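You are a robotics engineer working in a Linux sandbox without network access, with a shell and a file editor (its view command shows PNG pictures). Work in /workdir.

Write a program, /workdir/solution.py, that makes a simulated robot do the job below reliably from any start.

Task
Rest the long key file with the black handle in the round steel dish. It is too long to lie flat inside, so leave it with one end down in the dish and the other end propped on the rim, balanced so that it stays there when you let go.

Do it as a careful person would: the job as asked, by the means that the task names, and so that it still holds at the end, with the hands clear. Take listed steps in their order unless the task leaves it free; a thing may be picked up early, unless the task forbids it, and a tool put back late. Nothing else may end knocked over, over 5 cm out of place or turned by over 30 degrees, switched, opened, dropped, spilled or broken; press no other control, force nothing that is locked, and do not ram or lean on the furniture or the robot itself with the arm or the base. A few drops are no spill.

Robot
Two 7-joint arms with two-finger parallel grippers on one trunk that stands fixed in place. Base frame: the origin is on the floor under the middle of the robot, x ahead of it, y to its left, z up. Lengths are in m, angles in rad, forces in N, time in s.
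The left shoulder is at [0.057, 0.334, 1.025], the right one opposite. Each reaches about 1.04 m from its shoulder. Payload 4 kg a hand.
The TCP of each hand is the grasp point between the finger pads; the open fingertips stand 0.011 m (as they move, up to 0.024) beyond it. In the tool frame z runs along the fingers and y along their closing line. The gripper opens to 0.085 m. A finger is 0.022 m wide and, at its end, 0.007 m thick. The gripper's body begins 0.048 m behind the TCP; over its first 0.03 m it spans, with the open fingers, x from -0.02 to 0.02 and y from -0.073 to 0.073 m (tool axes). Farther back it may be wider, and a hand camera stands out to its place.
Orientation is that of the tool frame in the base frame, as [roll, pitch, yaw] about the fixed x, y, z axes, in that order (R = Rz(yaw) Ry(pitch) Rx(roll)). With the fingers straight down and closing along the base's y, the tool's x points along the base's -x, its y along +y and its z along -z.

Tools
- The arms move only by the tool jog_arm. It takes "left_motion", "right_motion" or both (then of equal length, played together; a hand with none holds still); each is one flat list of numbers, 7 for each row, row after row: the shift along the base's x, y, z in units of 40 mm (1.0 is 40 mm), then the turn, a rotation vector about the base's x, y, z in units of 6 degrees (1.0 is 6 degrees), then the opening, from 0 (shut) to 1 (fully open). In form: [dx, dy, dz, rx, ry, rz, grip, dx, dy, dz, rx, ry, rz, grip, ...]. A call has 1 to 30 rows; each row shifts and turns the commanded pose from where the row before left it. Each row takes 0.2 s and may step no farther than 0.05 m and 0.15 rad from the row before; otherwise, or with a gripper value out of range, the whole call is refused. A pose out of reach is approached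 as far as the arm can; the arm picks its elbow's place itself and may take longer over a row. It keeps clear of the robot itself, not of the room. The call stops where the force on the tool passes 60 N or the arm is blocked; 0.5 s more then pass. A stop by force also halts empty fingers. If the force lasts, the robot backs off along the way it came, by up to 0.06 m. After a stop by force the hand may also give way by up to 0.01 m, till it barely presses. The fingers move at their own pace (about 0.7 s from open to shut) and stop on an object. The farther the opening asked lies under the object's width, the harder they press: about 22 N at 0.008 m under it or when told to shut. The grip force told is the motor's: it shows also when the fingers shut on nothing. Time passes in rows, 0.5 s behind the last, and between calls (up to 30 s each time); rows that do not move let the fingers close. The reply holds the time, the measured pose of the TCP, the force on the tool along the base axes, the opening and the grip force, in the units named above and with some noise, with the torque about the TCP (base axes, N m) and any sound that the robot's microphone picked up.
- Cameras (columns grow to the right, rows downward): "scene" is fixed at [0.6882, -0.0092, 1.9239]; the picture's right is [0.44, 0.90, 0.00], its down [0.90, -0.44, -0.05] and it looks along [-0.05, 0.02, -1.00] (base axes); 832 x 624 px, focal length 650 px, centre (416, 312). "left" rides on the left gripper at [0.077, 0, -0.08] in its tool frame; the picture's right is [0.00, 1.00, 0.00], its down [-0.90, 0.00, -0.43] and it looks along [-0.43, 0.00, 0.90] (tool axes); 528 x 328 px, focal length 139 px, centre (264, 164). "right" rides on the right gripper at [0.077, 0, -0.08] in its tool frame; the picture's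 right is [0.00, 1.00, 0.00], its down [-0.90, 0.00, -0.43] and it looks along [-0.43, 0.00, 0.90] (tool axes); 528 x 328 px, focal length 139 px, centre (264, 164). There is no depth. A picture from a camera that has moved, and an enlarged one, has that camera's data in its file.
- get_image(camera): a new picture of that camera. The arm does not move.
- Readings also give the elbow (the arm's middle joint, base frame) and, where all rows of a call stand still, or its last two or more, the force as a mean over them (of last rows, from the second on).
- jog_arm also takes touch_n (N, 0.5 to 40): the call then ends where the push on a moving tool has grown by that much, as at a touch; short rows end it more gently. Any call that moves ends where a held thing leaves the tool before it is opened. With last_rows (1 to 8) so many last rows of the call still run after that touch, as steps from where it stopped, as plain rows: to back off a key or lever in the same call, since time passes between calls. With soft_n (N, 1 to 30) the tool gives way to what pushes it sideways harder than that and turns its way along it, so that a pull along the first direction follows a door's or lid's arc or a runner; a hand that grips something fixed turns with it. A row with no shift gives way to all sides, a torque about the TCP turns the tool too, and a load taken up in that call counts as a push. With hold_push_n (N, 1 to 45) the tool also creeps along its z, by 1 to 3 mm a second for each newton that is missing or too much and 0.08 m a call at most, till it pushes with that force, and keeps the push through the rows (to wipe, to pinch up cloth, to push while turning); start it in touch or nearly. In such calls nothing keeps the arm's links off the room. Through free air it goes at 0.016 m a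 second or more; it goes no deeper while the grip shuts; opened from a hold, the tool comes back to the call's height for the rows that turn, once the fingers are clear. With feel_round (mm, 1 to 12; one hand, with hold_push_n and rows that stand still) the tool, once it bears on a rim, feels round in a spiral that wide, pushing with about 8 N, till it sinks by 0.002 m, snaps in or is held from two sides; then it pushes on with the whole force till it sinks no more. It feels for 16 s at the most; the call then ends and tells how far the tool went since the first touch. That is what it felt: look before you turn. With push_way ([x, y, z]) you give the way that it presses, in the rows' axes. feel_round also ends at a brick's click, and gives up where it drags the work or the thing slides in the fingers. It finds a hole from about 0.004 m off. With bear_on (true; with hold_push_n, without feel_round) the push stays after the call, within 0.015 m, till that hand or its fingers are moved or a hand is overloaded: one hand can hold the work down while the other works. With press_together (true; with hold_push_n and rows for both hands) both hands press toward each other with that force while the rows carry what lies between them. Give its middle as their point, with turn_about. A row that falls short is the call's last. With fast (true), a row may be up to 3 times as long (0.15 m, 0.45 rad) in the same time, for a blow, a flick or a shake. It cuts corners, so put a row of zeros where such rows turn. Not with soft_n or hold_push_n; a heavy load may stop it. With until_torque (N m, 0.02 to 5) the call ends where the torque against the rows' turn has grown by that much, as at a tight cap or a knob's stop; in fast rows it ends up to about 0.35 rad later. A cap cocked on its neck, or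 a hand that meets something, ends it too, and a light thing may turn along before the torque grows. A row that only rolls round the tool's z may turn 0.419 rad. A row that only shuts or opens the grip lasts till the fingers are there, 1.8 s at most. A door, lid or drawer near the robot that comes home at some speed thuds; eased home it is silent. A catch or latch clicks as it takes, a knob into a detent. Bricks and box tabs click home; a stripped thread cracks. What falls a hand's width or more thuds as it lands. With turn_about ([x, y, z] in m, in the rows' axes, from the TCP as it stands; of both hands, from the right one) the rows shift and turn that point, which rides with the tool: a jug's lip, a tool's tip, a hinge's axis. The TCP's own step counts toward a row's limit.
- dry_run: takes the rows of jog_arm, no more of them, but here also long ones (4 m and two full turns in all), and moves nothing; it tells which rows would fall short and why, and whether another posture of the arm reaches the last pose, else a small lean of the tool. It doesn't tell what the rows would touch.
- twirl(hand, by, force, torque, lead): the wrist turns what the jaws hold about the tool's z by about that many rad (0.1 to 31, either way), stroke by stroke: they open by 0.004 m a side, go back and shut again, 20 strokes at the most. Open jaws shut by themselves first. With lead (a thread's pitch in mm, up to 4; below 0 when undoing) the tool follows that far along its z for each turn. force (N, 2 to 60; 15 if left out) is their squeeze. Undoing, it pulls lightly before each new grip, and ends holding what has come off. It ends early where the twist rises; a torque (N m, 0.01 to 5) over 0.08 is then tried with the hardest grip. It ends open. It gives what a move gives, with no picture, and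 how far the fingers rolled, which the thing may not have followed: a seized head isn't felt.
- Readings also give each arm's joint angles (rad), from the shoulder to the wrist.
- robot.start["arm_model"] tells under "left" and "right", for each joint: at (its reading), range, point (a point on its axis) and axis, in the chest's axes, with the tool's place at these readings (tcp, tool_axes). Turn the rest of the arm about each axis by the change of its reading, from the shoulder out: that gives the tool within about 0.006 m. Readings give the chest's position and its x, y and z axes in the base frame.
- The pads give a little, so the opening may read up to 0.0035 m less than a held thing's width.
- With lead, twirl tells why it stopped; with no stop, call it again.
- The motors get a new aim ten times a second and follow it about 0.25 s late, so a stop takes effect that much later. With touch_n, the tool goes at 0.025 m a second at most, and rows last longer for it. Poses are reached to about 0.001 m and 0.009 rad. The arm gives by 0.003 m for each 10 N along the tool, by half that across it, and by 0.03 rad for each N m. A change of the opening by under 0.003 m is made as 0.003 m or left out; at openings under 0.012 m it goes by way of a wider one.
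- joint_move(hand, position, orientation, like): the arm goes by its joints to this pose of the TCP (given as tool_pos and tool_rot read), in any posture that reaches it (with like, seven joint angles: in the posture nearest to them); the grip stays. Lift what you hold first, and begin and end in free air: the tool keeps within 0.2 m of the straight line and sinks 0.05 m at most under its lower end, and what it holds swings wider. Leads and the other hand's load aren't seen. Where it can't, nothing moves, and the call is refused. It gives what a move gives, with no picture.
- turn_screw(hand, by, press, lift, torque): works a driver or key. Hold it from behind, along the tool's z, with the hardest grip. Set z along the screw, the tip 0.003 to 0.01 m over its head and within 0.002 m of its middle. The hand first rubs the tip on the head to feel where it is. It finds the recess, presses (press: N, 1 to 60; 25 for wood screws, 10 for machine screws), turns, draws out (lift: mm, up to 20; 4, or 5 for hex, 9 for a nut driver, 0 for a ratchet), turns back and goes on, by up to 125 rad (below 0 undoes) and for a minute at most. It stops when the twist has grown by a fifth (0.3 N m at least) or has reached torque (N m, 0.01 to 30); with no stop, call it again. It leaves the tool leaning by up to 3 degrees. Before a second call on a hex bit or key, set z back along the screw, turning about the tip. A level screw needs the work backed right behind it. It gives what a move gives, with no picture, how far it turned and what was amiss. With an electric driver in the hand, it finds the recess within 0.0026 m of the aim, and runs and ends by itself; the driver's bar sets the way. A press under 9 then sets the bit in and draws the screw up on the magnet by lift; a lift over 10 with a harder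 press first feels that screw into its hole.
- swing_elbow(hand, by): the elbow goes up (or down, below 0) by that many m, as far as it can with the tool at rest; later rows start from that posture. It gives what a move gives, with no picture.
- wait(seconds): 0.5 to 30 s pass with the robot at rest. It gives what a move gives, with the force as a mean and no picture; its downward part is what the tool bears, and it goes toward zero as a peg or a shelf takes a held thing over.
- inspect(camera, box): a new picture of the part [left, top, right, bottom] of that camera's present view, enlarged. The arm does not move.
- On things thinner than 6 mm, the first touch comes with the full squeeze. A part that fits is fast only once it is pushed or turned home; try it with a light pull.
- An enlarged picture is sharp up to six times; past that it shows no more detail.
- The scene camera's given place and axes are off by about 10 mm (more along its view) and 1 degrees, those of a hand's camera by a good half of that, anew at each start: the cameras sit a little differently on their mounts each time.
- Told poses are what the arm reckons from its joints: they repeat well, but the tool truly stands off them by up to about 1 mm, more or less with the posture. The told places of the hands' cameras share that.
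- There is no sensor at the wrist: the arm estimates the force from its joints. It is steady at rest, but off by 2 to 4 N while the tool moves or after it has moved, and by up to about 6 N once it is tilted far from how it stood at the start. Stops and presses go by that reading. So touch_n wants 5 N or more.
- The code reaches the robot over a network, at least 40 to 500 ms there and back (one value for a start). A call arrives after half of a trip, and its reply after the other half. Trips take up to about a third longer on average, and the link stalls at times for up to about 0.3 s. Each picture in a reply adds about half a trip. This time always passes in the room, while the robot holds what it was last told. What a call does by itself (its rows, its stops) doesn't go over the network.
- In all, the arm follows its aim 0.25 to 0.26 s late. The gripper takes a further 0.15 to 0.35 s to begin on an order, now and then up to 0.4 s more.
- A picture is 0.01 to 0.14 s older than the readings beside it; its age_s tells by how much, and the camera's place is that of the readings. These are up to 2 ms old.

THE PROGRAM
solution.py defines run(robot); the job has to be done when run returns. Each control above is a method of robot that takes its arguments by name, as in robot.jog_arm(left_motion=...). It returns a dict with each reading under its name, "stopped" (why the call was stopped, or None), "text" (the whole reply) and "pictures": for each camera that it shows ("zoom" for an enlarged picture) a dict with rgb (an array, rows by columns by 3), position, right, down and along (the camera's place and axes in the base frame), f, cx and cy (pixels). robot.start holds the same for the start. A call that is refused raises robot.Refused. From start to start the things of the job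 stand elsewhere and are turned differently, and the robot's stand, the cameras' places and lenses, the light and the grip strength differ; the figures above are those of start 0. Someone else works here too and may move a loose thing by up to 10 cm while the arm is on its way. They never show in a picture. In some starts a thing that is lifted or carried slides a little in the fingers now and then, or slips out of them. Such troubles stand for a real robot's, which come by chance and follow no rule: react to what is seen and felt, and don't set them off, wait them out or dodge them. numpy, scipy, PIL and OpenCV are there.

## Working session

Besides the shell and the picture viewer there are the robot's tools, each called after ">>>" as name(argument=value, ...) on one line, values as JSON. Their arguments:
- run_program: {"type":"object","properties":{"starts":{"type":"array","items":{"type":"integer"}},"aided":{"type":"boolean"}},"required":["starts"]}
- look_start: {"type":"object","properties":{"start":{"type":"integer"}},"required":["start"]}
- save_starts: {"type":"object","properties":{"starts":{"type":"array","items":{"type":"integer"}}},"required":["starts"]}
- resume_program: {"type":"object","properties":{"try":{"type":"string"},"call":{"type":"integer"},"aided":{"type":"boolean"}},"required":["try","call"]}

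Start 0 reads:
t: 0.0
left_tool_pos: [0.4027, 0.2225, 1.1306]
left_tool_rot: [3.141, 0.002, -3.14]
left_wrist_force: [0.0, 0.0, 0.0]
left_torque: [0.0, 0.0, 0.0]
left_width: 0.0853
left_grip_force: 0.1
left_joint angles: [-0.628, 0.291, -1.253, 1.449, 0.278, 1.599, 2.538]
left_elbow: [0.1471, 0.405, 1.43]
right_tool_pos: [0.4342, -0.15, 1.1131]
right_tool_rot: [3.142, 0.002, -3.14]
right_wrist_force: [0.0, 0.0, 0.0]
right_torque: [0.0, 0.0, 0.0]
right_width: 0.0853
right_grip_force: 0.1
right_joint angles: [0.037, 0.291, -0.574, 1.347, 0.157, 1.546, 2.546]
right_elbow: [0.1782, -0.3319, 1.4291]
chest position: [0.0001, 0.0, 1.0249]
chest axes: [[1.0, 0.0, 0.0], [0.0, 1.0, 0.0], [0.0, 0.0, 1.0]]
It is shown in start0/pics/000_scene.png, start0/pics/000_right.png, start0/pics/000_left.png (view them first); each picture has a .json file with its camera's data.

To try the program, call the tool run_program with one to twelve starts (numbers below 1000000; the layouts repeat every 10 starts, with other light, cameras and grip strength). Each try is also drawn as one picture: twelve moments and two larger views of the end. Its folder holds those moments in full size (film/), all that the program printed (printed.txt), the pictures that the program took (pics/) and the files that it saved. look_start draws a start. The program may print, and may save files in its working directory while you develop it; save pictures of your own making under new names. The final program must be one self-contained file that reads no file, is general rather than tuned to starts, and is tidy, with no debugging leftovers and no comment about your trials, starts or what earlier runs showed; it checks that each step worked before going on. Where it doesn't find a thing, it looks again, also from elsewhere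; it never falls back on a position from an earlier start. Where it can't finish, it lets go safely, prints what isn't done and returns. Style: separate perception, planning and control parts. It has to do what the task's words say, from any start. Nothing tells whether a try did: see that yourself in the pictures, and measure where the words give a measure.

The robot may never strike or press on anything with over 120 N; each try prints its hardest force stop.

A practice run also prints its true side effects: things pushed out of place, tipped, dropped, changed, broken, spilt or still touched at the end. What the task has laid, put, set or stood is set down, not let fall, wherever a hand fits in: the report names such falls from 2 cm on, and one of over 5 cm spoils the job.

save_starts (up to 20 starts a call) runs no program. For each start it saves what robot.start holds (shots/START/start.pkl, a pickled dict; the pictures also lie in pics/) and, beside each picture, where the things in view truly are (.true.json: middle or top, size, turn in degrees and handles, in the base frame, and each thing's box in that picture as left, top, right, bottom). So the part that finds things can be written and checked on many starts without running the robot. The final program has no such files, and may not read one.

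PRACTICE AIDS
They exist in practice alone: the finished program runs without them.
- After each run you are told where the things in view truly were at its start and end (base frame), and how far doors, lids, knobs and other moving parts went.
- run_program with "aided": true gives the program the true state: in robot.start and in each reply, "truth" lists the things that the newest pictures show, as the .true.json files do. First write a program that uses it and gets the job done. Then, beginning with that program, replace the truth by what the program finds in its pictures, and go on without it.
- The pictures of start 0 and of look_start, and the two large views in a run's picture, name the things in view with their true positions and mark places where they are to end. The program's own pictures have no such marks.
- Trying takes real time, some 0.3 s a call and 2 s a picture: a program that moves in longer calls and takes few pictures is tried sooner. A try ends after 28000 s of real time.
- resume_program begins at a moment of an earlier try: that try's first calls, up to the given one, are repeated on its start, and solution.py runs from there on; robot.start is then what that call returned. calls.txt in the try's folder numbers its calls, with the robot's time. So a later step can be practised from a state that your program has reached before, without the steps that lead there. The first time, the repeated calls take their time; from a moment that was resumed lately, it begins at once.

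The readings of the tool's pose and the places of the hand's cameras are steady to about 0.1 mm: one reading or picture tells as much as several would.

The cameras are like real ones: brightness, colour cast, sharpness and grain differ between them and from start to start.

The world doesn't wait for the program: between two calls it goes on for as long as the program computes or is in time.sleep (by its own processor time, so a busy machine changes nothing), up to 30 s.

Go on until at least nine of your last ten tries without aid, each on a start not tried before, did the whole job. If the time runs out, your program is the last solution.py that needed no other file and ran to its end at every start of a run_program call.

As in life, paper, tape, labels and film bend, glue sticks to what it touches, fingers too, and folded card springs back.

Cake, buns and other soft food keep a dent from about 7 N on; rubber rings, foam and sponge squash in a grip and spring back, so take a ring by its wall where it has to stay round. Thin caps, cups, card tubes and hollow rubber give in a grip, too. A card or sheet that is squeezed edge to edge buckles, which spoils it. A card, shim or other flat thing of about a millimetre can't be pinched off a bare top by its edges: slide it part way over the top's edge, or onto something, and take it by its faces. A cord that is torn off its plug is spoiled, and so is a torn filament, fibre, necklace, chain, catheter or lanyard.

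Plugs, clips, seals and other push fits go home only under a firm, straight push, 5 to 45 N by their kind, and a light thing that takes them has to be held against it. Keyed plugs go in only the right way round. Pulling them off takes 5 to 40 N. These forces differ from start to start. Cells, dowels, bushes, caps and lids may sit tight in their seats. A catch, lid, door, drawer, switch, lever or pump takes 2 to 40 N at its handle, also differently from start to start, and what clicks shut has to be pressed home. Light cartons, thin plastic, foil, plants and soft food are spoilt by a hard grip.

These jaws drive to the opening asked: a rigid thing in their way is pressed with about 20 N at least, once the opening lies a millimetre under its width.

```bash
cd /workdir; ls -laR . | head -50; cat start0/pics/*.json; nproc; python3 -V
```

```text
.:
total 16
drwxr-xr-x  4 agent agent 4096 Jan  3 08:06 .
drwxr-xr-x 22 root  root  4096 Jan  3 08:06 ..
drwxr-xr-x  2 agent agent 4096 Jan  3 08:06 pics
drwxr-xr-x  3 agent agent 4096 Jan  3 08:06 start0

./pics:
total 8
drwxr-xr-x 2 agent agent 4096 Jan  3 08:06 .
drwxr-xr-x 4 agent agent 4096 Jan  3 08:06 ..

./start0:
total 12
drwxr-xr-x 3 agent agent 4096 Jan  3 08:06 .
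drwxr-xr-x 4 agent agent 4096 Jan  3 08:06 ..
drwxr-xr-x 2 agent agent 4096 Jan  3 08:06 pics

./start0/pics:
total 1300
drwxr-xr-x 2 agent agent   4096 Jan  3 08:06 .
drwxr-xr-x 3 agent agent   4096 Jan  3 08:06 ..
-rw-r--r-- 1 agent agent    195 Jan  1  1970 000_left.json
-rw-r--r-- 1 agent agent 236053 Jan  1  1970 000_left.png
-rw-r--r-- 1 agent agent    197 Jan  1  1970 000_right.json
-rw-r--r-- 1 agent agent 234384 Jan  1  1970 000_right.png
-rw-r--r-- 1 agent agent    198 Jan  1  1970 000_scene.json
-rw-r--r-- 1 agent agent 833206 Jan  1  1970 000_scene.png
{"position": [0.3263, 0.2236, 1.2112], "right": [-0.0025, 1.0, -0.0002], "down": [0.9031, 0.0022, 0.4295], "along": [0.4295, 0.001, -0.9031], "f": 138.9, "cx": 264.0, "cy": 164.0, "age_s": 0.019}{"position": [0.3561, -0.1504, 1.1933], "right": [-0.0026, 1.0, -0.0002], "down": [0.9029, 0.0025, 0.4299], "along": [0.4299, 0.0009, -0.9029], "f": 138.9, "cx": 264.0, "cy": 164.0, "age_s": 0.046}{"position": [0.6882, -0.0092, 1.9239], "right": [0.4413, 0.8974, 0.0], "down": [0.8961, -0.4407, -0.0536], "along": [-0.0481, 0.0237, -0.9986], "f": 649.7, "cx": 416.0, "cy": 312.0, "age_s": 0.083}2
Python 3.13.15
```

View /workdir/start0/pics/000_scene.png

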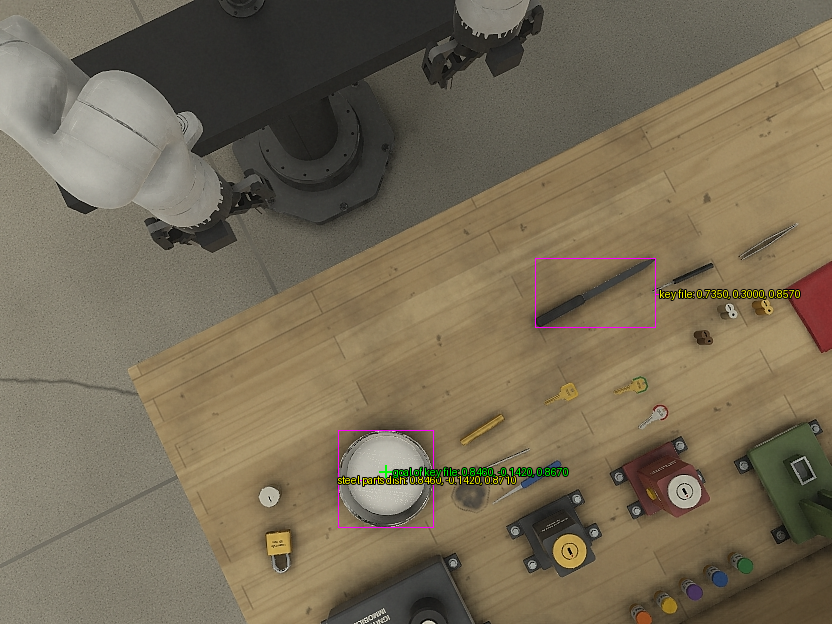

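View /workdir/start0/pics/000_right.png

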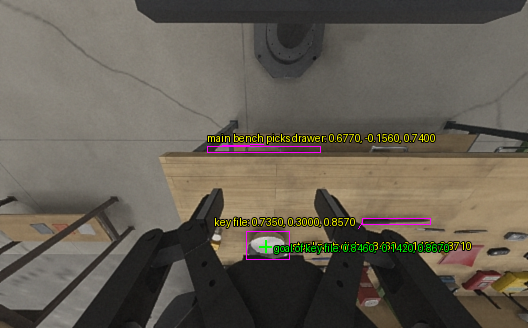

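View /workdir/start0/pics/000_left.png

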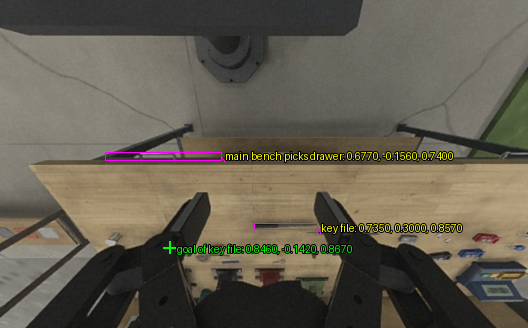

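>>> save_starts(starts=[0,1,2,3,4,5,6,7,8,9,10,11,12,13,14,15,16,17,18,19])

```text
shots/0: start.pkl, pics/000_scene.true.json, pics/000_right.true.json, pics/000_left.true.json
shots/1: start.pkl, pics/000_scene.true.json, pics/000_right.true.json, pics/000_left.true.json
shots/2: start.pkl, pics/000_scene.true.json, pics/000_right.true.json, pics/000_left.true.json
shots/3: start.pkl, pics/000_scene.true.json, pics/000_right.true.json, pics/000_left.true.json
shots/4: start.pkl, pics/000_scene.true.json, pics/000_right.true.json, pics/000_left.true.json
shots/5: start.pkl, pics/000_scene.true.json, pics/000_right.true.json, pics/000_left.true.json
shots/6: start.pkl, pics/000_scene.true.json, pics/000_right.true.json, pics/000_left.true.json
shots/7: start.pkl, pics/000_scene.true.json, pics/000_right.true.json, pics/000_left.true.json
shots/8: start.pkl, pics/000_scene.true.json, pics/000_right.true.json, pics/000_left.true.json
shots/9: start.pkl, pics/000_scene.true.json, pics/000_right.true.json, pics/000_left.true.json
shots/10: start.pkl, pics/000_scene.true.json, pics/000_right.true.json, pics/000_left.true.json
shots/11: start.pkl, pics/000_scene.true.json, pics/000_right.true.json, pics/000_left.true.json
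shots/12: start.pkl, pics/000_scene.true.json, pics/000_right.true.json, pics/000_left.true.json
shots/13: start.pkl, pics/000_scene.true.json, pics/000_right.true.json, pics/000_left.true.json
shots/14: start.pkl, pics/000_scene.true.json, pics/000_right.true.json, pics/000_left.true.json
shots/15: start.pkl, pics/000_scene.true.json, pics/000_right.true.json, pics/000_left.true.json
shots/16: start.pkl, pics/000_scene.true.json, pics/000_right.true.json, pics/000_left.true.json
shots/17: start.pkl, pics/000_scene.true.json, pics/000_right.true.json, pics/000_left.true.json
shots/18: start.pkl, pics/000_scene.true.json, pics/000_right.true.json, pics/000_left.true.json
shots/19: start.pkl, pics/000_scene.true.json, pics/000_right.true.json, pics/000_left.true.json
```

```bash
cd /workdir; ls shots/0 shots/0/pics; cat shots/0/pics/000_scene.true.json; echo; cat shots/0/pics/000_left.true.json; echo; python3 -c "
import pickle,json
d=pickle.load(open('shots/0/start.pkl','rb'))
for k,v in d.items():
    if k!='pictures': print(k,v)
print({k:(v if k!='rgb' else v.shape) for k,v in d['pictures']['scene'].items()})
for s in range(20):
    d=pickle.load(open(f'shots/{s}/start.pkl','rb'))
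    p=d['pictures']['scene']
    print(s,p['position'],p['right'],p['along'],p['f'],p['rgb'].shape,d['pictures']['left']['f'],d['left_tool_pos'],d['right_tool_pos'],d['chest position'])
    t=json.load(open(f'shots/{s}/pics/000_scene.true.json'))
    print('   ',t)
"
```

```text
shots/0:
pics
start.pkl

shots/0/pics:
000_left.json
000_left.png
000_left.true.json
000_right.json
000_right.png
000_right.true.json
000_scene.json
000_scene.png
000_scene.true.json
{"time_s": 0.0, "things": [{"name": "key file", "centre": [0.735, 0.3, 0.857], "size": [0.225, 0.018, 0.015], "yaw": 92.0, "tilt": 0, "foot_top_z": [0.85, 0.865], "box": [535, 258, 655, 327]}, {"name": "steel parts dish", "centre": [0.846, -0.142, 0.871], "size": [0.15, 0.146, 0.042], "yaw": -50.0, "tilt": 0, "foot_top_z": [0.85, 0.892], "box": [338, 430, 433, 527]}, {"name": "main bench picks drawer", "centre": [0.677, -0.156, 0.74], "handles": [[0.507, -0.156, 0.745]], "moves": "slides", "axis": [-1.0, 0.0, 0.0], "now": 0.0, "shut_open": [0.0, 0.32]}]}
{"time_s": 0.0, "things": [{"name": "key file", "centre": [0.735, 0.3, 0.857], "size": [0.225, 0.018, 0.015], "yaw": 92.0, "tilt": 0, "foot_top_z": [0.85, 0.865], "box": [254, 223, 317, 229]}, {"name": "steel parts dish", "centre": [0.846, -0.142, 0.871], "size": [0.15, 0.146, 0.042], "yaw": -50.0, "tilt": 0, "foot_top_z": [0.85, 0.892]}, {"name": "main bench picks drawer", "centre": [0.677, -0.156, 0.74], "handles": [[0.507, -0.156, 0.745]], "moves": "slides", "axis": [-1.0, 0.0, 0.0], "now": 0.0, "shut_open": [0.0, 0.32], "box": [105, 152, 221, 160]}]}
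stopped None
text t: 0.0
left_tool_pos: [0.4027, 0.2225, 1.1306]
left_tool_rot: [3.141, 0.002, -3.14]
left_wrist_force: [0.0, 0.0, 0.0]
left_torque: [0.0, 0.0, 0.0]
left_width: 0.0853
left_grip_force: 0.1
left_joint angles: [-0.628, 0.291, -1.253, 1.449, 0.278, 1.599, 2.538]
left_elbow: [0.1471, 0.405, 1.43]
right_tool_pos: [0.4342, -0.15, 1.1131]
right_tool_rot: [3.142, 0.002, -3.14]
right_wrist_force: [0.0, 0.0, 0.0]
right_torque: [0.0, 0.0, 0.0]
right_width: 0.0853
right_grip_force: 0.1
right_joint angles: [0.037, 0.291, -0.574, 1.347, 0.157, 1.546, 2.546]
right_elbow: [0.1782, -0.3319, 1.4291]
chest position: [0.0001, 0.0, 1.0249]
chest axes: [[1.0, 0.0, 0.0], [0.0, 1.0, 0.0], [0.0, 0.0, 1.0]]
t 0.0
left_tool_pos [0.4027, 0.2225, 1.1306]
left_tool_rot [3.141, 0.002, -3.14]
left_wrist_force [0.0, 0.0, 0.0]
left_torque [0.0, 0.0, 0.0]
left_width 0.0853
left_grip_force 0.1
left_joint angles [-0.628, 0.291, -1.253, 1.449, 0.278, 1.599, 2.538]
left_elbow [0.1471, 0.405, 1.43]
right_tool_pos [0.4342, -0.15, 1.1131]
right_tool_rot [3.142, 0.002, -3.14]
right_wrist_force [0.0, 0.0, 0.0]
right_torque [0.0, 0.0, 0.0]
right_width 0.0853
right_grip_force 0.1
right_joint angles [0.037, 0.291, -0.574, 1.347, 0.157, 1.546, 2.546]
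right_elbow [0.1782, -0.3319, 1.4291]
chest position [0.0001, 0.0, 1.0249]
chest axes [[1.0, 0.0, 0.0], [0.0, 1.0, 0.0], [0.0, 0.0, 1.0]]
arm_model {'left': {'at': [-0.62919, 0.29077, -1.25245, 1.44793, 0.27733, 1.59872, 2.53841], 'range': [[-3.05433, 3.05433], [-2.19911, 2.19911], [-3.05433, 3.05433], [0.03491, 2.53073], [-3.05433, 3.05433], [-2.04204, 2.04204], [-3.05433, 3.05433]], 'point': [[0.06, 0.33, -0.1284], [0.0568, 0.3343, 0.0], [0.1019, 0.375, 0.2015], [0.1471, 0.4055, 0.4048], [0.3153, 0.2824, 0.4125], [0.4025, 0.2223, 0.4155], [0.4026, 0.2223, 0.248]], 'axis': [[0.0, 0.0, -1.0], [-0.5885, 0.8085, 0.0], [0.2319, 0.1688, 0.958], [0.5514, 0.7885, -0.2724], [0.8238, -0.5662, 0.0284], [0.5664, 0.8241, 0.0013], [0.0011, 0.0008, -1.0]], 'slides': [False, False, False, False, False, False, False], 'tcp': [0.4027, 0.2224, 0.106], 'tool_axes': [[-1.0, -0.001, -0.0011], [-0.001, 1.0, 0.0008], [0.0011, 0.0008, -1.0]]}, 'right': {'at': [0.03718, 0.29095, -0.57456, 1.34792, 0.15673, 1.54619, 2.54696], 'range': [[-3.05433, 3.05433], [-2.19911, 2.19911], [-3.05433, 3.05433], [0.03491, 2.53073], [-3.05433, 3.05433], [-2.04204, 2.04204], [-3.05433, 3.05433]], 'point': [[0.06, -0.33, -0.1284], [0.0602, -0.3354, 0.0], [0.1207, -0.3395, 0.2015], [0.1775, -0.332, 0.4041], [0.3464, -0.2098, 0.4003], [0.434, -0.1503, 0.3978], [0.4341, -0.15, 0.2304]], 'axis': [[0.0, 0.0, 1.0], [-0.0372, 0.9993, 0.0], [-0.2866, -0.0107, -0.958], [-0.5515, 0.8195, 0.1558], [-0.8274, -0.5611, 0.023], [-0.5613, 0.8276, -0.0002], [-0.0015, -0.0008, 1.0]], 'slides': [False, False, False, False, False, False, False], 'tcp': [0.4344, -0.1499, 0.0883], 'tool_axes': [[-1.0, -0.0012, -0.0015], [-0.0012, 1.0, 0.0008], [0.0015, 0.0008, -1.0]]}}
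{'position': array([ 0.6882, -0.0092,  1.9239]), 'right': array([0.4413, 0.8974, 0.    ]), 'down': array([ 0.8961, -0.4407, -0.0536]), 'along': array([-0.0481,  0.0237, -0.9986]), 'f': 649.7, 'cx': 416.0, 'cy': 312.0, 'age_s': 0.083, 'rgb': (624, 832, 3)}
0 [ 0.6882 -0.0092  1.9239] [0.4413 0.8974 0.    ] [-0.0481  0.0237 -0.9986] 649.7 (624, 832, 3) 138.9 [0.4027, 0.2225, 1.1306] [0.4342, -0.15, 1.1131] [0.0001, 0.0, 1.0249]
    {'time_s': 0.0, 'things': [{'name': 'key file', 'centre': [0.735, 0.3, 0.857], 'size': [0.225, 0.018, 0.015], 'yaw': 92.0, 'tilt': 0, 'foot_top_z': [0.85, 0.865], 'box': [535, 258, 655, 327]}, {'name': 'steel parts dish', 'centre': [0.846, -0.142, 0.871], 'size': [0.15, 0.146, 0.042], 'yaw': -50.0, 'tilt': 0, 'foot_top_z': [0.85, 0.892], 'box': [338, 430, 433, 527]}, {'name': 'main bench picks drawer', 'centre': [0.677, -0.156, 0.74], 'handles': [[0.507, -0.156, 0.745]], 'moves': 'slides', 'axis': [-1.0, 0.0, 0.0], 'now': 0.0, 'shut_open': [0.0, 0.32]}]}
1 [ 0.7719 -0.0116  1.8285] [0.5825 0.8128 0.    ] [-0.2083  0.1493 -0.9666] 714.9 (624, 832, 3) 138.9 [0.4711, 0.4198, 1.0833] [0.3712, -0.06, 1.1397] [-0.0003, 0.0, 1.0248]
    {'time_s': 0.0, 'things': [{'name': 'key file', 'centre': [0.624, 0.425, 0.857], 'size': [0.225, 0.018, 0.015], 'yaw': 103.0, 'tilt': 0, 'foot_top_z': [0.85, 0.865], 'box': [546, 187, 647, 299]}, {'name': 'steel parts dish', 'centre': [0.739, 0.002, 0.871], 'size': [0.15, 0.146, 0.042], 'yaw': 5.0, 'tilt': 0, 'foot_top_z': [0.85, 0.892], 'box': [342, 420, 460, 541]}, {'name': 'pin punch', 'centre': [0.83, 0.49, 0.854], 'size': [0.11, 0.009, 0.009], 'yaw': -93.0, 'tilt': 0, 'foot_top_z': [0.85, 0.859], 'box': [694, 308, 759, 352]}, {'name': 'main bench cells drawer', 'centre': [0.727, 0.331, 0.74], 'handles': [[0.557, 0.331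, 0.745]], 'moves': 'slides', 'axis': [-1.0, 0.0, 0.0], 'now': 0.0, 'shut_open': [0.0, 0.32]}]}
2 [ 0.6671 -0.0642  1.8536] [-0.6747  0.7381  0.    ] [-0.087  -0.0796 -0.993 ] 812.9 (624, 832, 3) 138.9 [0.4487, 0.0995, 1.1194] [0.3866, -0.2497, 1.1126] [-0.0001, -0.0001, 1.0248]
    {'time_s': 0.0, 'things': [{'name': 'key file', 'centre': [0.661, 0.113, 0.857], 'size': [0.225, 0.018, 0.015], 'yaw': 6.0, 'tilt': 0, 'foot_top_z': [0.85, 0.865], 'box': [475, 435, 588, 591]}, {'name': 'steel parts dish', 'centre': [0.705, -0.307, 0.871], 'size': [0.15, 0.146, 0.042], 'yaw': 49.0, 'tilt': 0, 'foot_top_z': [0.85, 0.892], 'box': [189, 242, 313, 365]}]}
3 [0.5953 0.019  1.8675] [0.3281 0.9446 0.    ] [-0.0822  0.0285 -0.9962] 701.1 (624, 832, 3) 138.9 [0.3247, 0.1899, 1.1984] [0.3593, -0.1129, 1.1454] [0.0001, 0.0, 1.0249]
    {'time_s': 0.0, 'things': [{'name': 'key file', 'centre': [0.63, 0.253, 0.857], 'size': [0.225, 0.018, 0.015], 'yaw': 107.0, 'tilt': 0, 'foot_top_z': [0.85, 0.865], 'box': [528, 306, 660, 403]}, {'name': 'steel parts dish', 'centre': [0.672, -0.127, 0.871], 'size': [0.15, 0.146, 0.042], 'yaw': 110.0, 'tilt': 0, 'foot_top_z': [0.85, 0.892], 'box': [288, 414, 399, 527]}]}
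4 [0.6514 0.0616 1.8914] [-0.7359  0.6771  0.    ] [-0.0469 -0.051  -0.9976] 703.9 (624, 832, 3) 138.9 [0.4182, 0.1918, 1.1449] [0.3624, -0.1011, 1.1711] [-0.0002, 0.0001, 1.0246]
    {'time_s': 0.0, 'things': [{'name': 'key file', 'centre': [0.652, 0.282, 0.857], 'size': [0.225, 0.018, 0.015], 'yaw': -156.0, 'tilt': 0, 'foot_top_z': [0.85, 0.865], 'box': [473, 393, 536, 540]}, {'name': 'steel parts dish', 'centre': [0.76, -0.211, 0.871], 'size': [0.15, 0.146, 0.042], 'yaw': -2.0, 'tilt': 0, 'foot_top_z': [0.85, 0.892], 'box': [163, 218, 269, 322]}]}
5 [0.8404 0.0551 1.997 ] [0.0532 0.9986 0.    ] [-0.2948  0.0157 -0.9554] 669.8 (624, 832, 3) 138.9 [0.3264, 0.557, 1.1796] [0.3353, -0.1708, 1.1903] [-0.0002, -0.0, 1.025]
    {'time_s': 0.0, 'things': [{'name': 'key file', 'centre': [0.712, 0.287, 0.857], 'size': [0.225, 0.018, 0.015], 'yaw': 38.0, 'tilt': 0, 'foot_top_z': [0.85, 0.865], 'box': [506, 376, 604, 480]}, {'name': 'steel parts dish', 'centre': [0.708, -0.33, 0.871], 'size': [0.15, 0.146, 0.042], 'yaw': -167.0, 'tilt': 0, 'foot_top_z': [0.85, 0.892], 'box': [134, 401, 227, 494]}]}
6 [ 0.6308 -0.4668  1.7837] [0.9408 0.3389 0.    ] [-0.1291  0.3583 -0.9247] 584.8 (624, 832, 3) 138.9 [0.3625, 0.1011, 1.1757] [0.3816, -0.2573, 1.1207] [0.0, -0.0001, 1.0247]
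    {'time_s': 0.0, 'things': [{'name': 'key file', 'centre': [0.668, 0.022, 0.857], 'size': [0.225, 0.018, 0.015], 'yaw': -69.0, 'tilt': 0, 'foot_top_z': [0.85, 0.865], 'box': [526, 226, 543, 342]}, {'name': 'steel parts dish', 'centre': [0.631, -0.349, 0.871], 'size': [0.15, 0.146, 0.042], 'yaw': 152.0, 'tilt': 0, 'foot_top_z': [0.85, 0.892], 'box': [396, 423, 496, 526]}]}
7 [1.0708 0.4306 2.2783] [-0.4759  0.8795  0.    ] [-0.3769 -0.2039 -0.9035] 848.3 (624, 832, 3) 138.9 [0.3089, 0.5756, 1.1963] [0.3525, -0.1317, 1.1697] [-0.0, -0.0001, 1.0247]
    {'time_s': 0.0, 'things': [{'name': 'key file', 'centre': [0.748, 0.219, 0.857], 'size': [0.225, 0.018, 0.015], 'yaw': 178.0, 'tilt': 0, 'foot_top_z': [0.85, 0.865], 'box': [350, 436, 423, 554]}, {'name': 'steel parts dish', 'centre': [0.85, -0.178, 0.871], 'size': [0.15, 0.146, 0.042], 'yaw': -130.0, 'tilt': 0, 'foot_top_z': [0.85, 0.892], 'box': [106, 390, 197, 475]}]}
8 [ 0.8049 -0.0591  1.8414] [0.0232 0.9997 0.    ] [-0.2479  0.0058 -0.9688] 722.4 (624, 832, 3) 138.9 [0.4328, 0.1559, 1.0829] [0.3962, -0.2331, 1.1814] [-0.0001, -0.0, 1.0247]
    {'time_s': 0.0, 'things': [{'name': 'key file', 'centre': [0.559, 0.116, 0.857], 'size': [0.225, 0.018, 0.015], 'yaw': 102.0, 'tilt': 0, 'foot_top_z': [0.85, 0.865], 'box': [476, 304, 632, 347]}, {'name': 'steel parts dish', 'centre': [0.776, -0.148, 0.871], 'size': [0.15, 0.146, 0.042], 'yaw': 26.0, 'tilt': 0, 'foot_top_z': [0.85, 0.892], 'box': [305, 427, 423, 548]}, {'name': 'door key', 'centre': [0.769, 0.169, 0.851], 'size': [0.057, 0.023, 0.002], 'yaw': -90.0, 'tilt': 0, 'foot_top_z': [0.85, 0.852], 'box': [583, 467, 627, 486]}, {'name': 'plug follower', 'centre': [0.759, 0.03, 0.856], 'size': [0.08, 0.012, 0.013], 'yaw': -84.0, 'tilt': 0, 'foot_top_z': [0.85, 0.863], 'box':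 [469, 462, 531, 480]}, {'name': 'main bench cells drawer', 'centre': [0.677, 0.282, 0.74], 'handles': [[0.507, 0.281, 0.745]], 'moves': 'slides', 'axis': [-1.0, 0.0, 0.0], 'now': 0.0, 'shut_open': [0.0, 0.32]}]}
9 [ 0.8232 -0.0218  1.7843] [0.1206 0.9927 0.    ] [-0.2838  0.0345 -0.9583] 857.2 (624, 832, 3) 138.9 [0.4291, 0.1652, 1.1459] [0.4245, -0.1766, 1.1095] [-0.0001, -0.0001, 1.025]
    {'time_s': 0.0, 'things': [{'name': 'key file', 'centre': [0.723, 0.174, 0.857], 'size': [0.225, 0.018, 0.015], 'yaw': 42.0, 'tilt': 0, 'foot_top_z': [0.85, 0.865], 'box': [484, 374, 655, 520]}, {'name': 'steel parts dish', 'centre': [0.691, -0.142, 0.871], 'size': [0.15, 0.146, 0.042], 'yaw': -62.0, 'tilt': 0, 'foot_top_z': [0.85, 0.892], 'box': [188, 377, 337, 526]}]}
10 [0.9688 0.2748 1.9561] [-0.2361  0.9717  0.    ] [-0.4077 -0.0991 -0.9077] 683.2 (624, 832, 3) 138.9 [0.2985, 0.5865, 1.1824] [0.3509, -0.1353, 1.1617] [-0.0, -0.0002, 1.0248]
    {'time_s': 0.0, 'things': [{'name': 'key file', 'centre': [0.735, 0.3, 0.857], 'size': [0.225, 0.018, 0.015], 'yaw': 92.0, 'tilt': 0, 'foot_top_z': [0.85, 0.865], 'box': [400, 457, 539, 493]}, {'name': 'steel parts dish', 'centre': [0.846, -0.142, 0.871], 'size': [0.15, 0.146, 0.042], 'yaw': -50.0, 'tilt': 0, 'foot_top_z': [0.85, 0.892], 'box': [128, 426, 226, 523]}]}
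11 [0.7005 0.2901 1.9392] [-0.0944  0.9955  0.    ] [-0.1982 -0.0188 -0.98  ] 795.0 (624, 832, 3) 138.9 [0.237, 0.6271, 1.1174] [0.3689, -0.0735, 1.1671] [0.0001, 0.0001, 1.0247]
    {'time_s': 0.0, 'things': [{'name': 'key file', 'centre': [0.624, 0.425, 0.857], 'size': [0.225, 0.018, 0.015], 'yaw': 103.0, 'tilt': 0, 'foot_top_z': [0.85, 0.865], 'box': [440, 422, 608, 451]}, {'name': 'steel parts dish', 'centre': [0.739, 0.002, 0.871], 'size': [0.15, 0.146, 0.042], 'yaw': 5.0, 'tilt': 0, 'foot_top_z': [0.85, 0.892], 'box': [130, 429, 248, 550]}]}
12 [ 0.8575 -0.0829  1.8129] [-0.2036  0.979   0.    ] [-0.3315 -0.069  -0.9409] 829.4 (624, 832, 3) 138.9 [0.4525, 0.0824, 1.1045] [0.401, -0.2249, 1.1782] [-0.0002, -0.0, 1.0248]
    {'time_s': 0.0, 'things': [{'name': 'key file', 'centre': [0.661, 0.113, 0.857], 'size': [0.225, 0.018, 0.015], 'yaw': 6.0, 'tilt': 0, 'foot_top_z': [0.85, 0.865], 'box': [626, 357, 642, 557]}, {'name': 'steel parts dish', 'centre': [0.705, -0.307, 0.871], 'size': [0.15, 0.146, 0.042], 'yaw': 49.0, 'tilt': 0, 'foot_top_z': [0.85, 0.892], 'box': [190, 350, 326, 484]}]}
13 [0.7119 0.0449 1.8409] [0.128  0.9918 0.    ] [-0.1661  0.0214 -0.9859] 857.2 (624, 832, 3) 138.9 [0.4141, 0.2002, 1.1606] [0.4357, -0.1457, 1.1247] [0.0001, 0.0001, 1.0247]
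    {'time_s': 0.0, 'things': [{'name': 'key file', 'centre': [0.63, 0.253, 0.857], 'size': [0.225, 0.018, 0.015], 'yaw': 107.0, 'tilt': 0, 'foot_top_z': [0.85, 0.865], 'box': [487, 310, 662, 399]}, {'name': 'steel parts dish', 'centre': [0.672, -0.127, 0.871], 'size': [0.15, 0.146, 0.042], 'yaw': 110.0, 'tilt': 0, 'foot_top_z': [0.85, 0.892], 'box': [179, 367, 316, 504]}, {'name': 'plug follower', 'centre': [0.688, 0.03, 0.856], 'size': [0.08, 0.012, 0.013], 'yaw': -84.0, 'tilt': 0, 'foot_top_z': [0.85, 0.863], 'box': [357, 416, 427, 444]}, {'name': 'door key', 'centre': [0.698, 0.169, 0.851], 'size': [0.057, 0.023, 0.002], 'yaw': -90.0, 'tilt': 0, 'foot_top_z': [0.85, 0.852], 'box': [488, 408, 539, 431]}]}
14 [0.6907 0.0877 1.8898] [-0.6546  0.756   0.    ] [-0.0936 -0.081  -0.9923] 765.0 (624, 832, 3) 138.9 [0.349, 0.14, 1.1803] [0.4412, -0.129, 1.1132] [0.0001, -0.0, 1.0249]
    {'time_s': 0.0, 'things': [{'name': 'key file', 'centre': [0.651, 0.282, 0.857], 'size': [0.225, 0.018, 0.015], 'yaw': -156.0, 'tilt': 0, 'foot_top_z': [0.85, 0.865], 'box': [528, 394, 580, 563]}, {'name': 'steel parts dish', 'centre': [0.76, -0.211, 0.871], 'size': [0.15, 0.146, 0.042], 'yaw': -2.0, 'tilt': 0, 'foot_top_z': [0.85, 0.892], 'box': [159, 237, 274, 351]}]}
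15 [0.7184 0.0082 2.0203] [0.1663 0.9861 0.    ] [-0.1863  0.0314 -0.982 ] 673.9 (624, 832, 3) 138.9 [0.327, 0.5558, 1.1479] [0.406, -0.2174, 1.1687] [0.0, -0.0001, 1.0248]
    {'time_s': 0.0, 'things': [{'name': 'key file', 'centre': [0.712, 0.287, 0.857], 'size': [0.225, 0.018, 0.015], 'yaw': 38.0, 'tilt': 0, 'foot_top_z': [0.85, 0.865], 'box': [531, 362, 634, 456]}, {'name': 'steel parts dish', 'centre': [0.708, -0.33, 0.871], 'size': [0.15, 0.146, 0.042], 'yaw': -167.0, 'tilt': 0, 'foot_top_z': [0.85, 0.892], 'box': [173, 421, 265, 515]}]}
16 [0.5139 0.0354 1.8238] [-0.9968 -0.0801  0.    ] [ 0.0175 -0.218  -0.9758] 682.0 (624, 832, 3) 138.9 [0.3644, 0.0929, 1.1555] [0.436, -0.3248, 1.1271] [0.0, -0.0002, 1.0247]
    {'time_s': 0.0, 'things': [{'name': 'key file', 'centre': [0.668, 0.022, 0.857], 'size': [0.225, 0.018, 0.015], 'yaw': -69.0, 'tilt': 0, 'foot_top_z': [0.85, 0.865], 'box': [276, 358, 324, 515]}, {'name': 'steel parts dish', 'centre': [0.631, -0.349, 0.871], 'size': [0.15, 0.146, 0.042], 'yaw': 152.0, 'tilt': 0, 'foot_top_z': [0.85, 0.892], 'box': [295, 132, 397, 229]}]}
17 [0.9513 0.0977 1.8352] [-0.4003  0.9164  0.    ] [-0.3662 -0.16   -0.9167] 653.7 (624, 832, 3) 138.9 [0.4158, 0.1975, 1.1536] [0.3509, -0.1355, 1.1869] [0.0002, 0.0002, 1.0248]
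    {'time_s': 0.0, 'things': [{'name': 'key file', 'centre': [0.748, 0.219, 0.857], 'size': [0.225, 0.018, 0.015], 'yaw': 178.0, 'tilt': 0, 'foot_top_z': [0.85, 0.865], 'box': [516, 418, 575, 563]}, {'name': 'steel parts dish', 'centre': [0.85, -0.178, 0.871], 'size': [0.15, 0.146, 0.042], 'yaw': -130.0, 'tilt': 0, 'foot_top_z': [0.85, 0.892], 'box': [218, 391, 322, 495]}]}
18 [ 0.8836 -0.0557  1.8171] [0.0463 0.9989 0.    ] [-0.3294  0.0153 -0.9441] 712.9 (624, 832, 3) 138.9 [0.4268, 0.1717, 1.115] [0.3917, -0.2409, 1.1113] [0.0001, -0.0001, 1.0247]
    {'time_s': 0.0, 'things': [{'name': 'key file', 'centre': [0.559, 0.116, 0.857], 'size': [0.225, 0.018, 0.015], 'yaw': 102.0, 'tilt': 0, 'foot_top_z': [0.85, 0.865], 'box': [450, 299, 602, 343]}, {'name': 'steel parts dish', 'centre': [0.776, -0.148, 0.871], 'size': [0.15, 0.146, 0.042], 'yaw': 26.0, 'tilt': 0, 'foot_top_z': [0.85, 0.892], 'box': [282, 420, 399, 539]}, {'name': 'door key', 'centre': [0.769, 0.169, 0.851], 'size': [0.057, 0.023, 0.002], 'yaw': -90.0, 'tilt': 0, 'foot_top_z': [0.85, 0.852], 'box': [558, 456, 602, 475]}, {'name': 'plug follower', 'centre': [0.759, 0.03, 0.856], 'size': [0.08, 0.012, 0.013], 'yaw': -84.0, 'tilt': 0, 'foot_top_z': [0.85, 0.863], 'box': [446, 454, 506, 471]}]}
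19 [ 0.7254 -0.0774  1.8031] [0.1896 0.9819 0.    ] [-0.1816  0.0351 -0.9827] 848.8 (624, 832, 3) 138.9 [0.4216, 0.1844, 1.1052] [0.4102, -0.2075, 1.1619] [-0.0001, -0.0001, 1.0249]
    {'time_s': 0.0, 'things': [{'name': 'key file', 'centre': [0.723, 0.175, 0.857], 'size': [0.225, 0.018, 0.015], 'yaw': 42.0, 'tilt': 0, 'foot_top_z': [0.85, 0.865], 'box': [562, 358, 732, 484]}, {'name': 'steel parts dish', 'centre': [0.691, -0.142, 0.871], 'size': [0.15, 0.146, 0.042], 'yaw': -62.0, 'tilt': 0, 'foot_top_z': [0.85, 0.892], 'box': [293, 380, 432, 520]}]}
```

```bash
cd /workdir; mkdir -p tmp; python3 -c "
import cv2,numpy as np
for name,rng in [('a',range(0,4)),('b',range(4,8)),('c',range(8,12))]:
    ims=[cv2.imread(f'shots/{s}/pics/000_scene.png') for s in rng]
    for s,im in zip(rng,ims): cv2.putText(im,str(s),(10,30),0,1,(0,255,255),2)
    cv2.imwrite(f'tmp/m{name}.png',np.vstack([np.hstack(ims[:2]),np.hstack(ims[2:])]))
"
```

```text
(no output)
```

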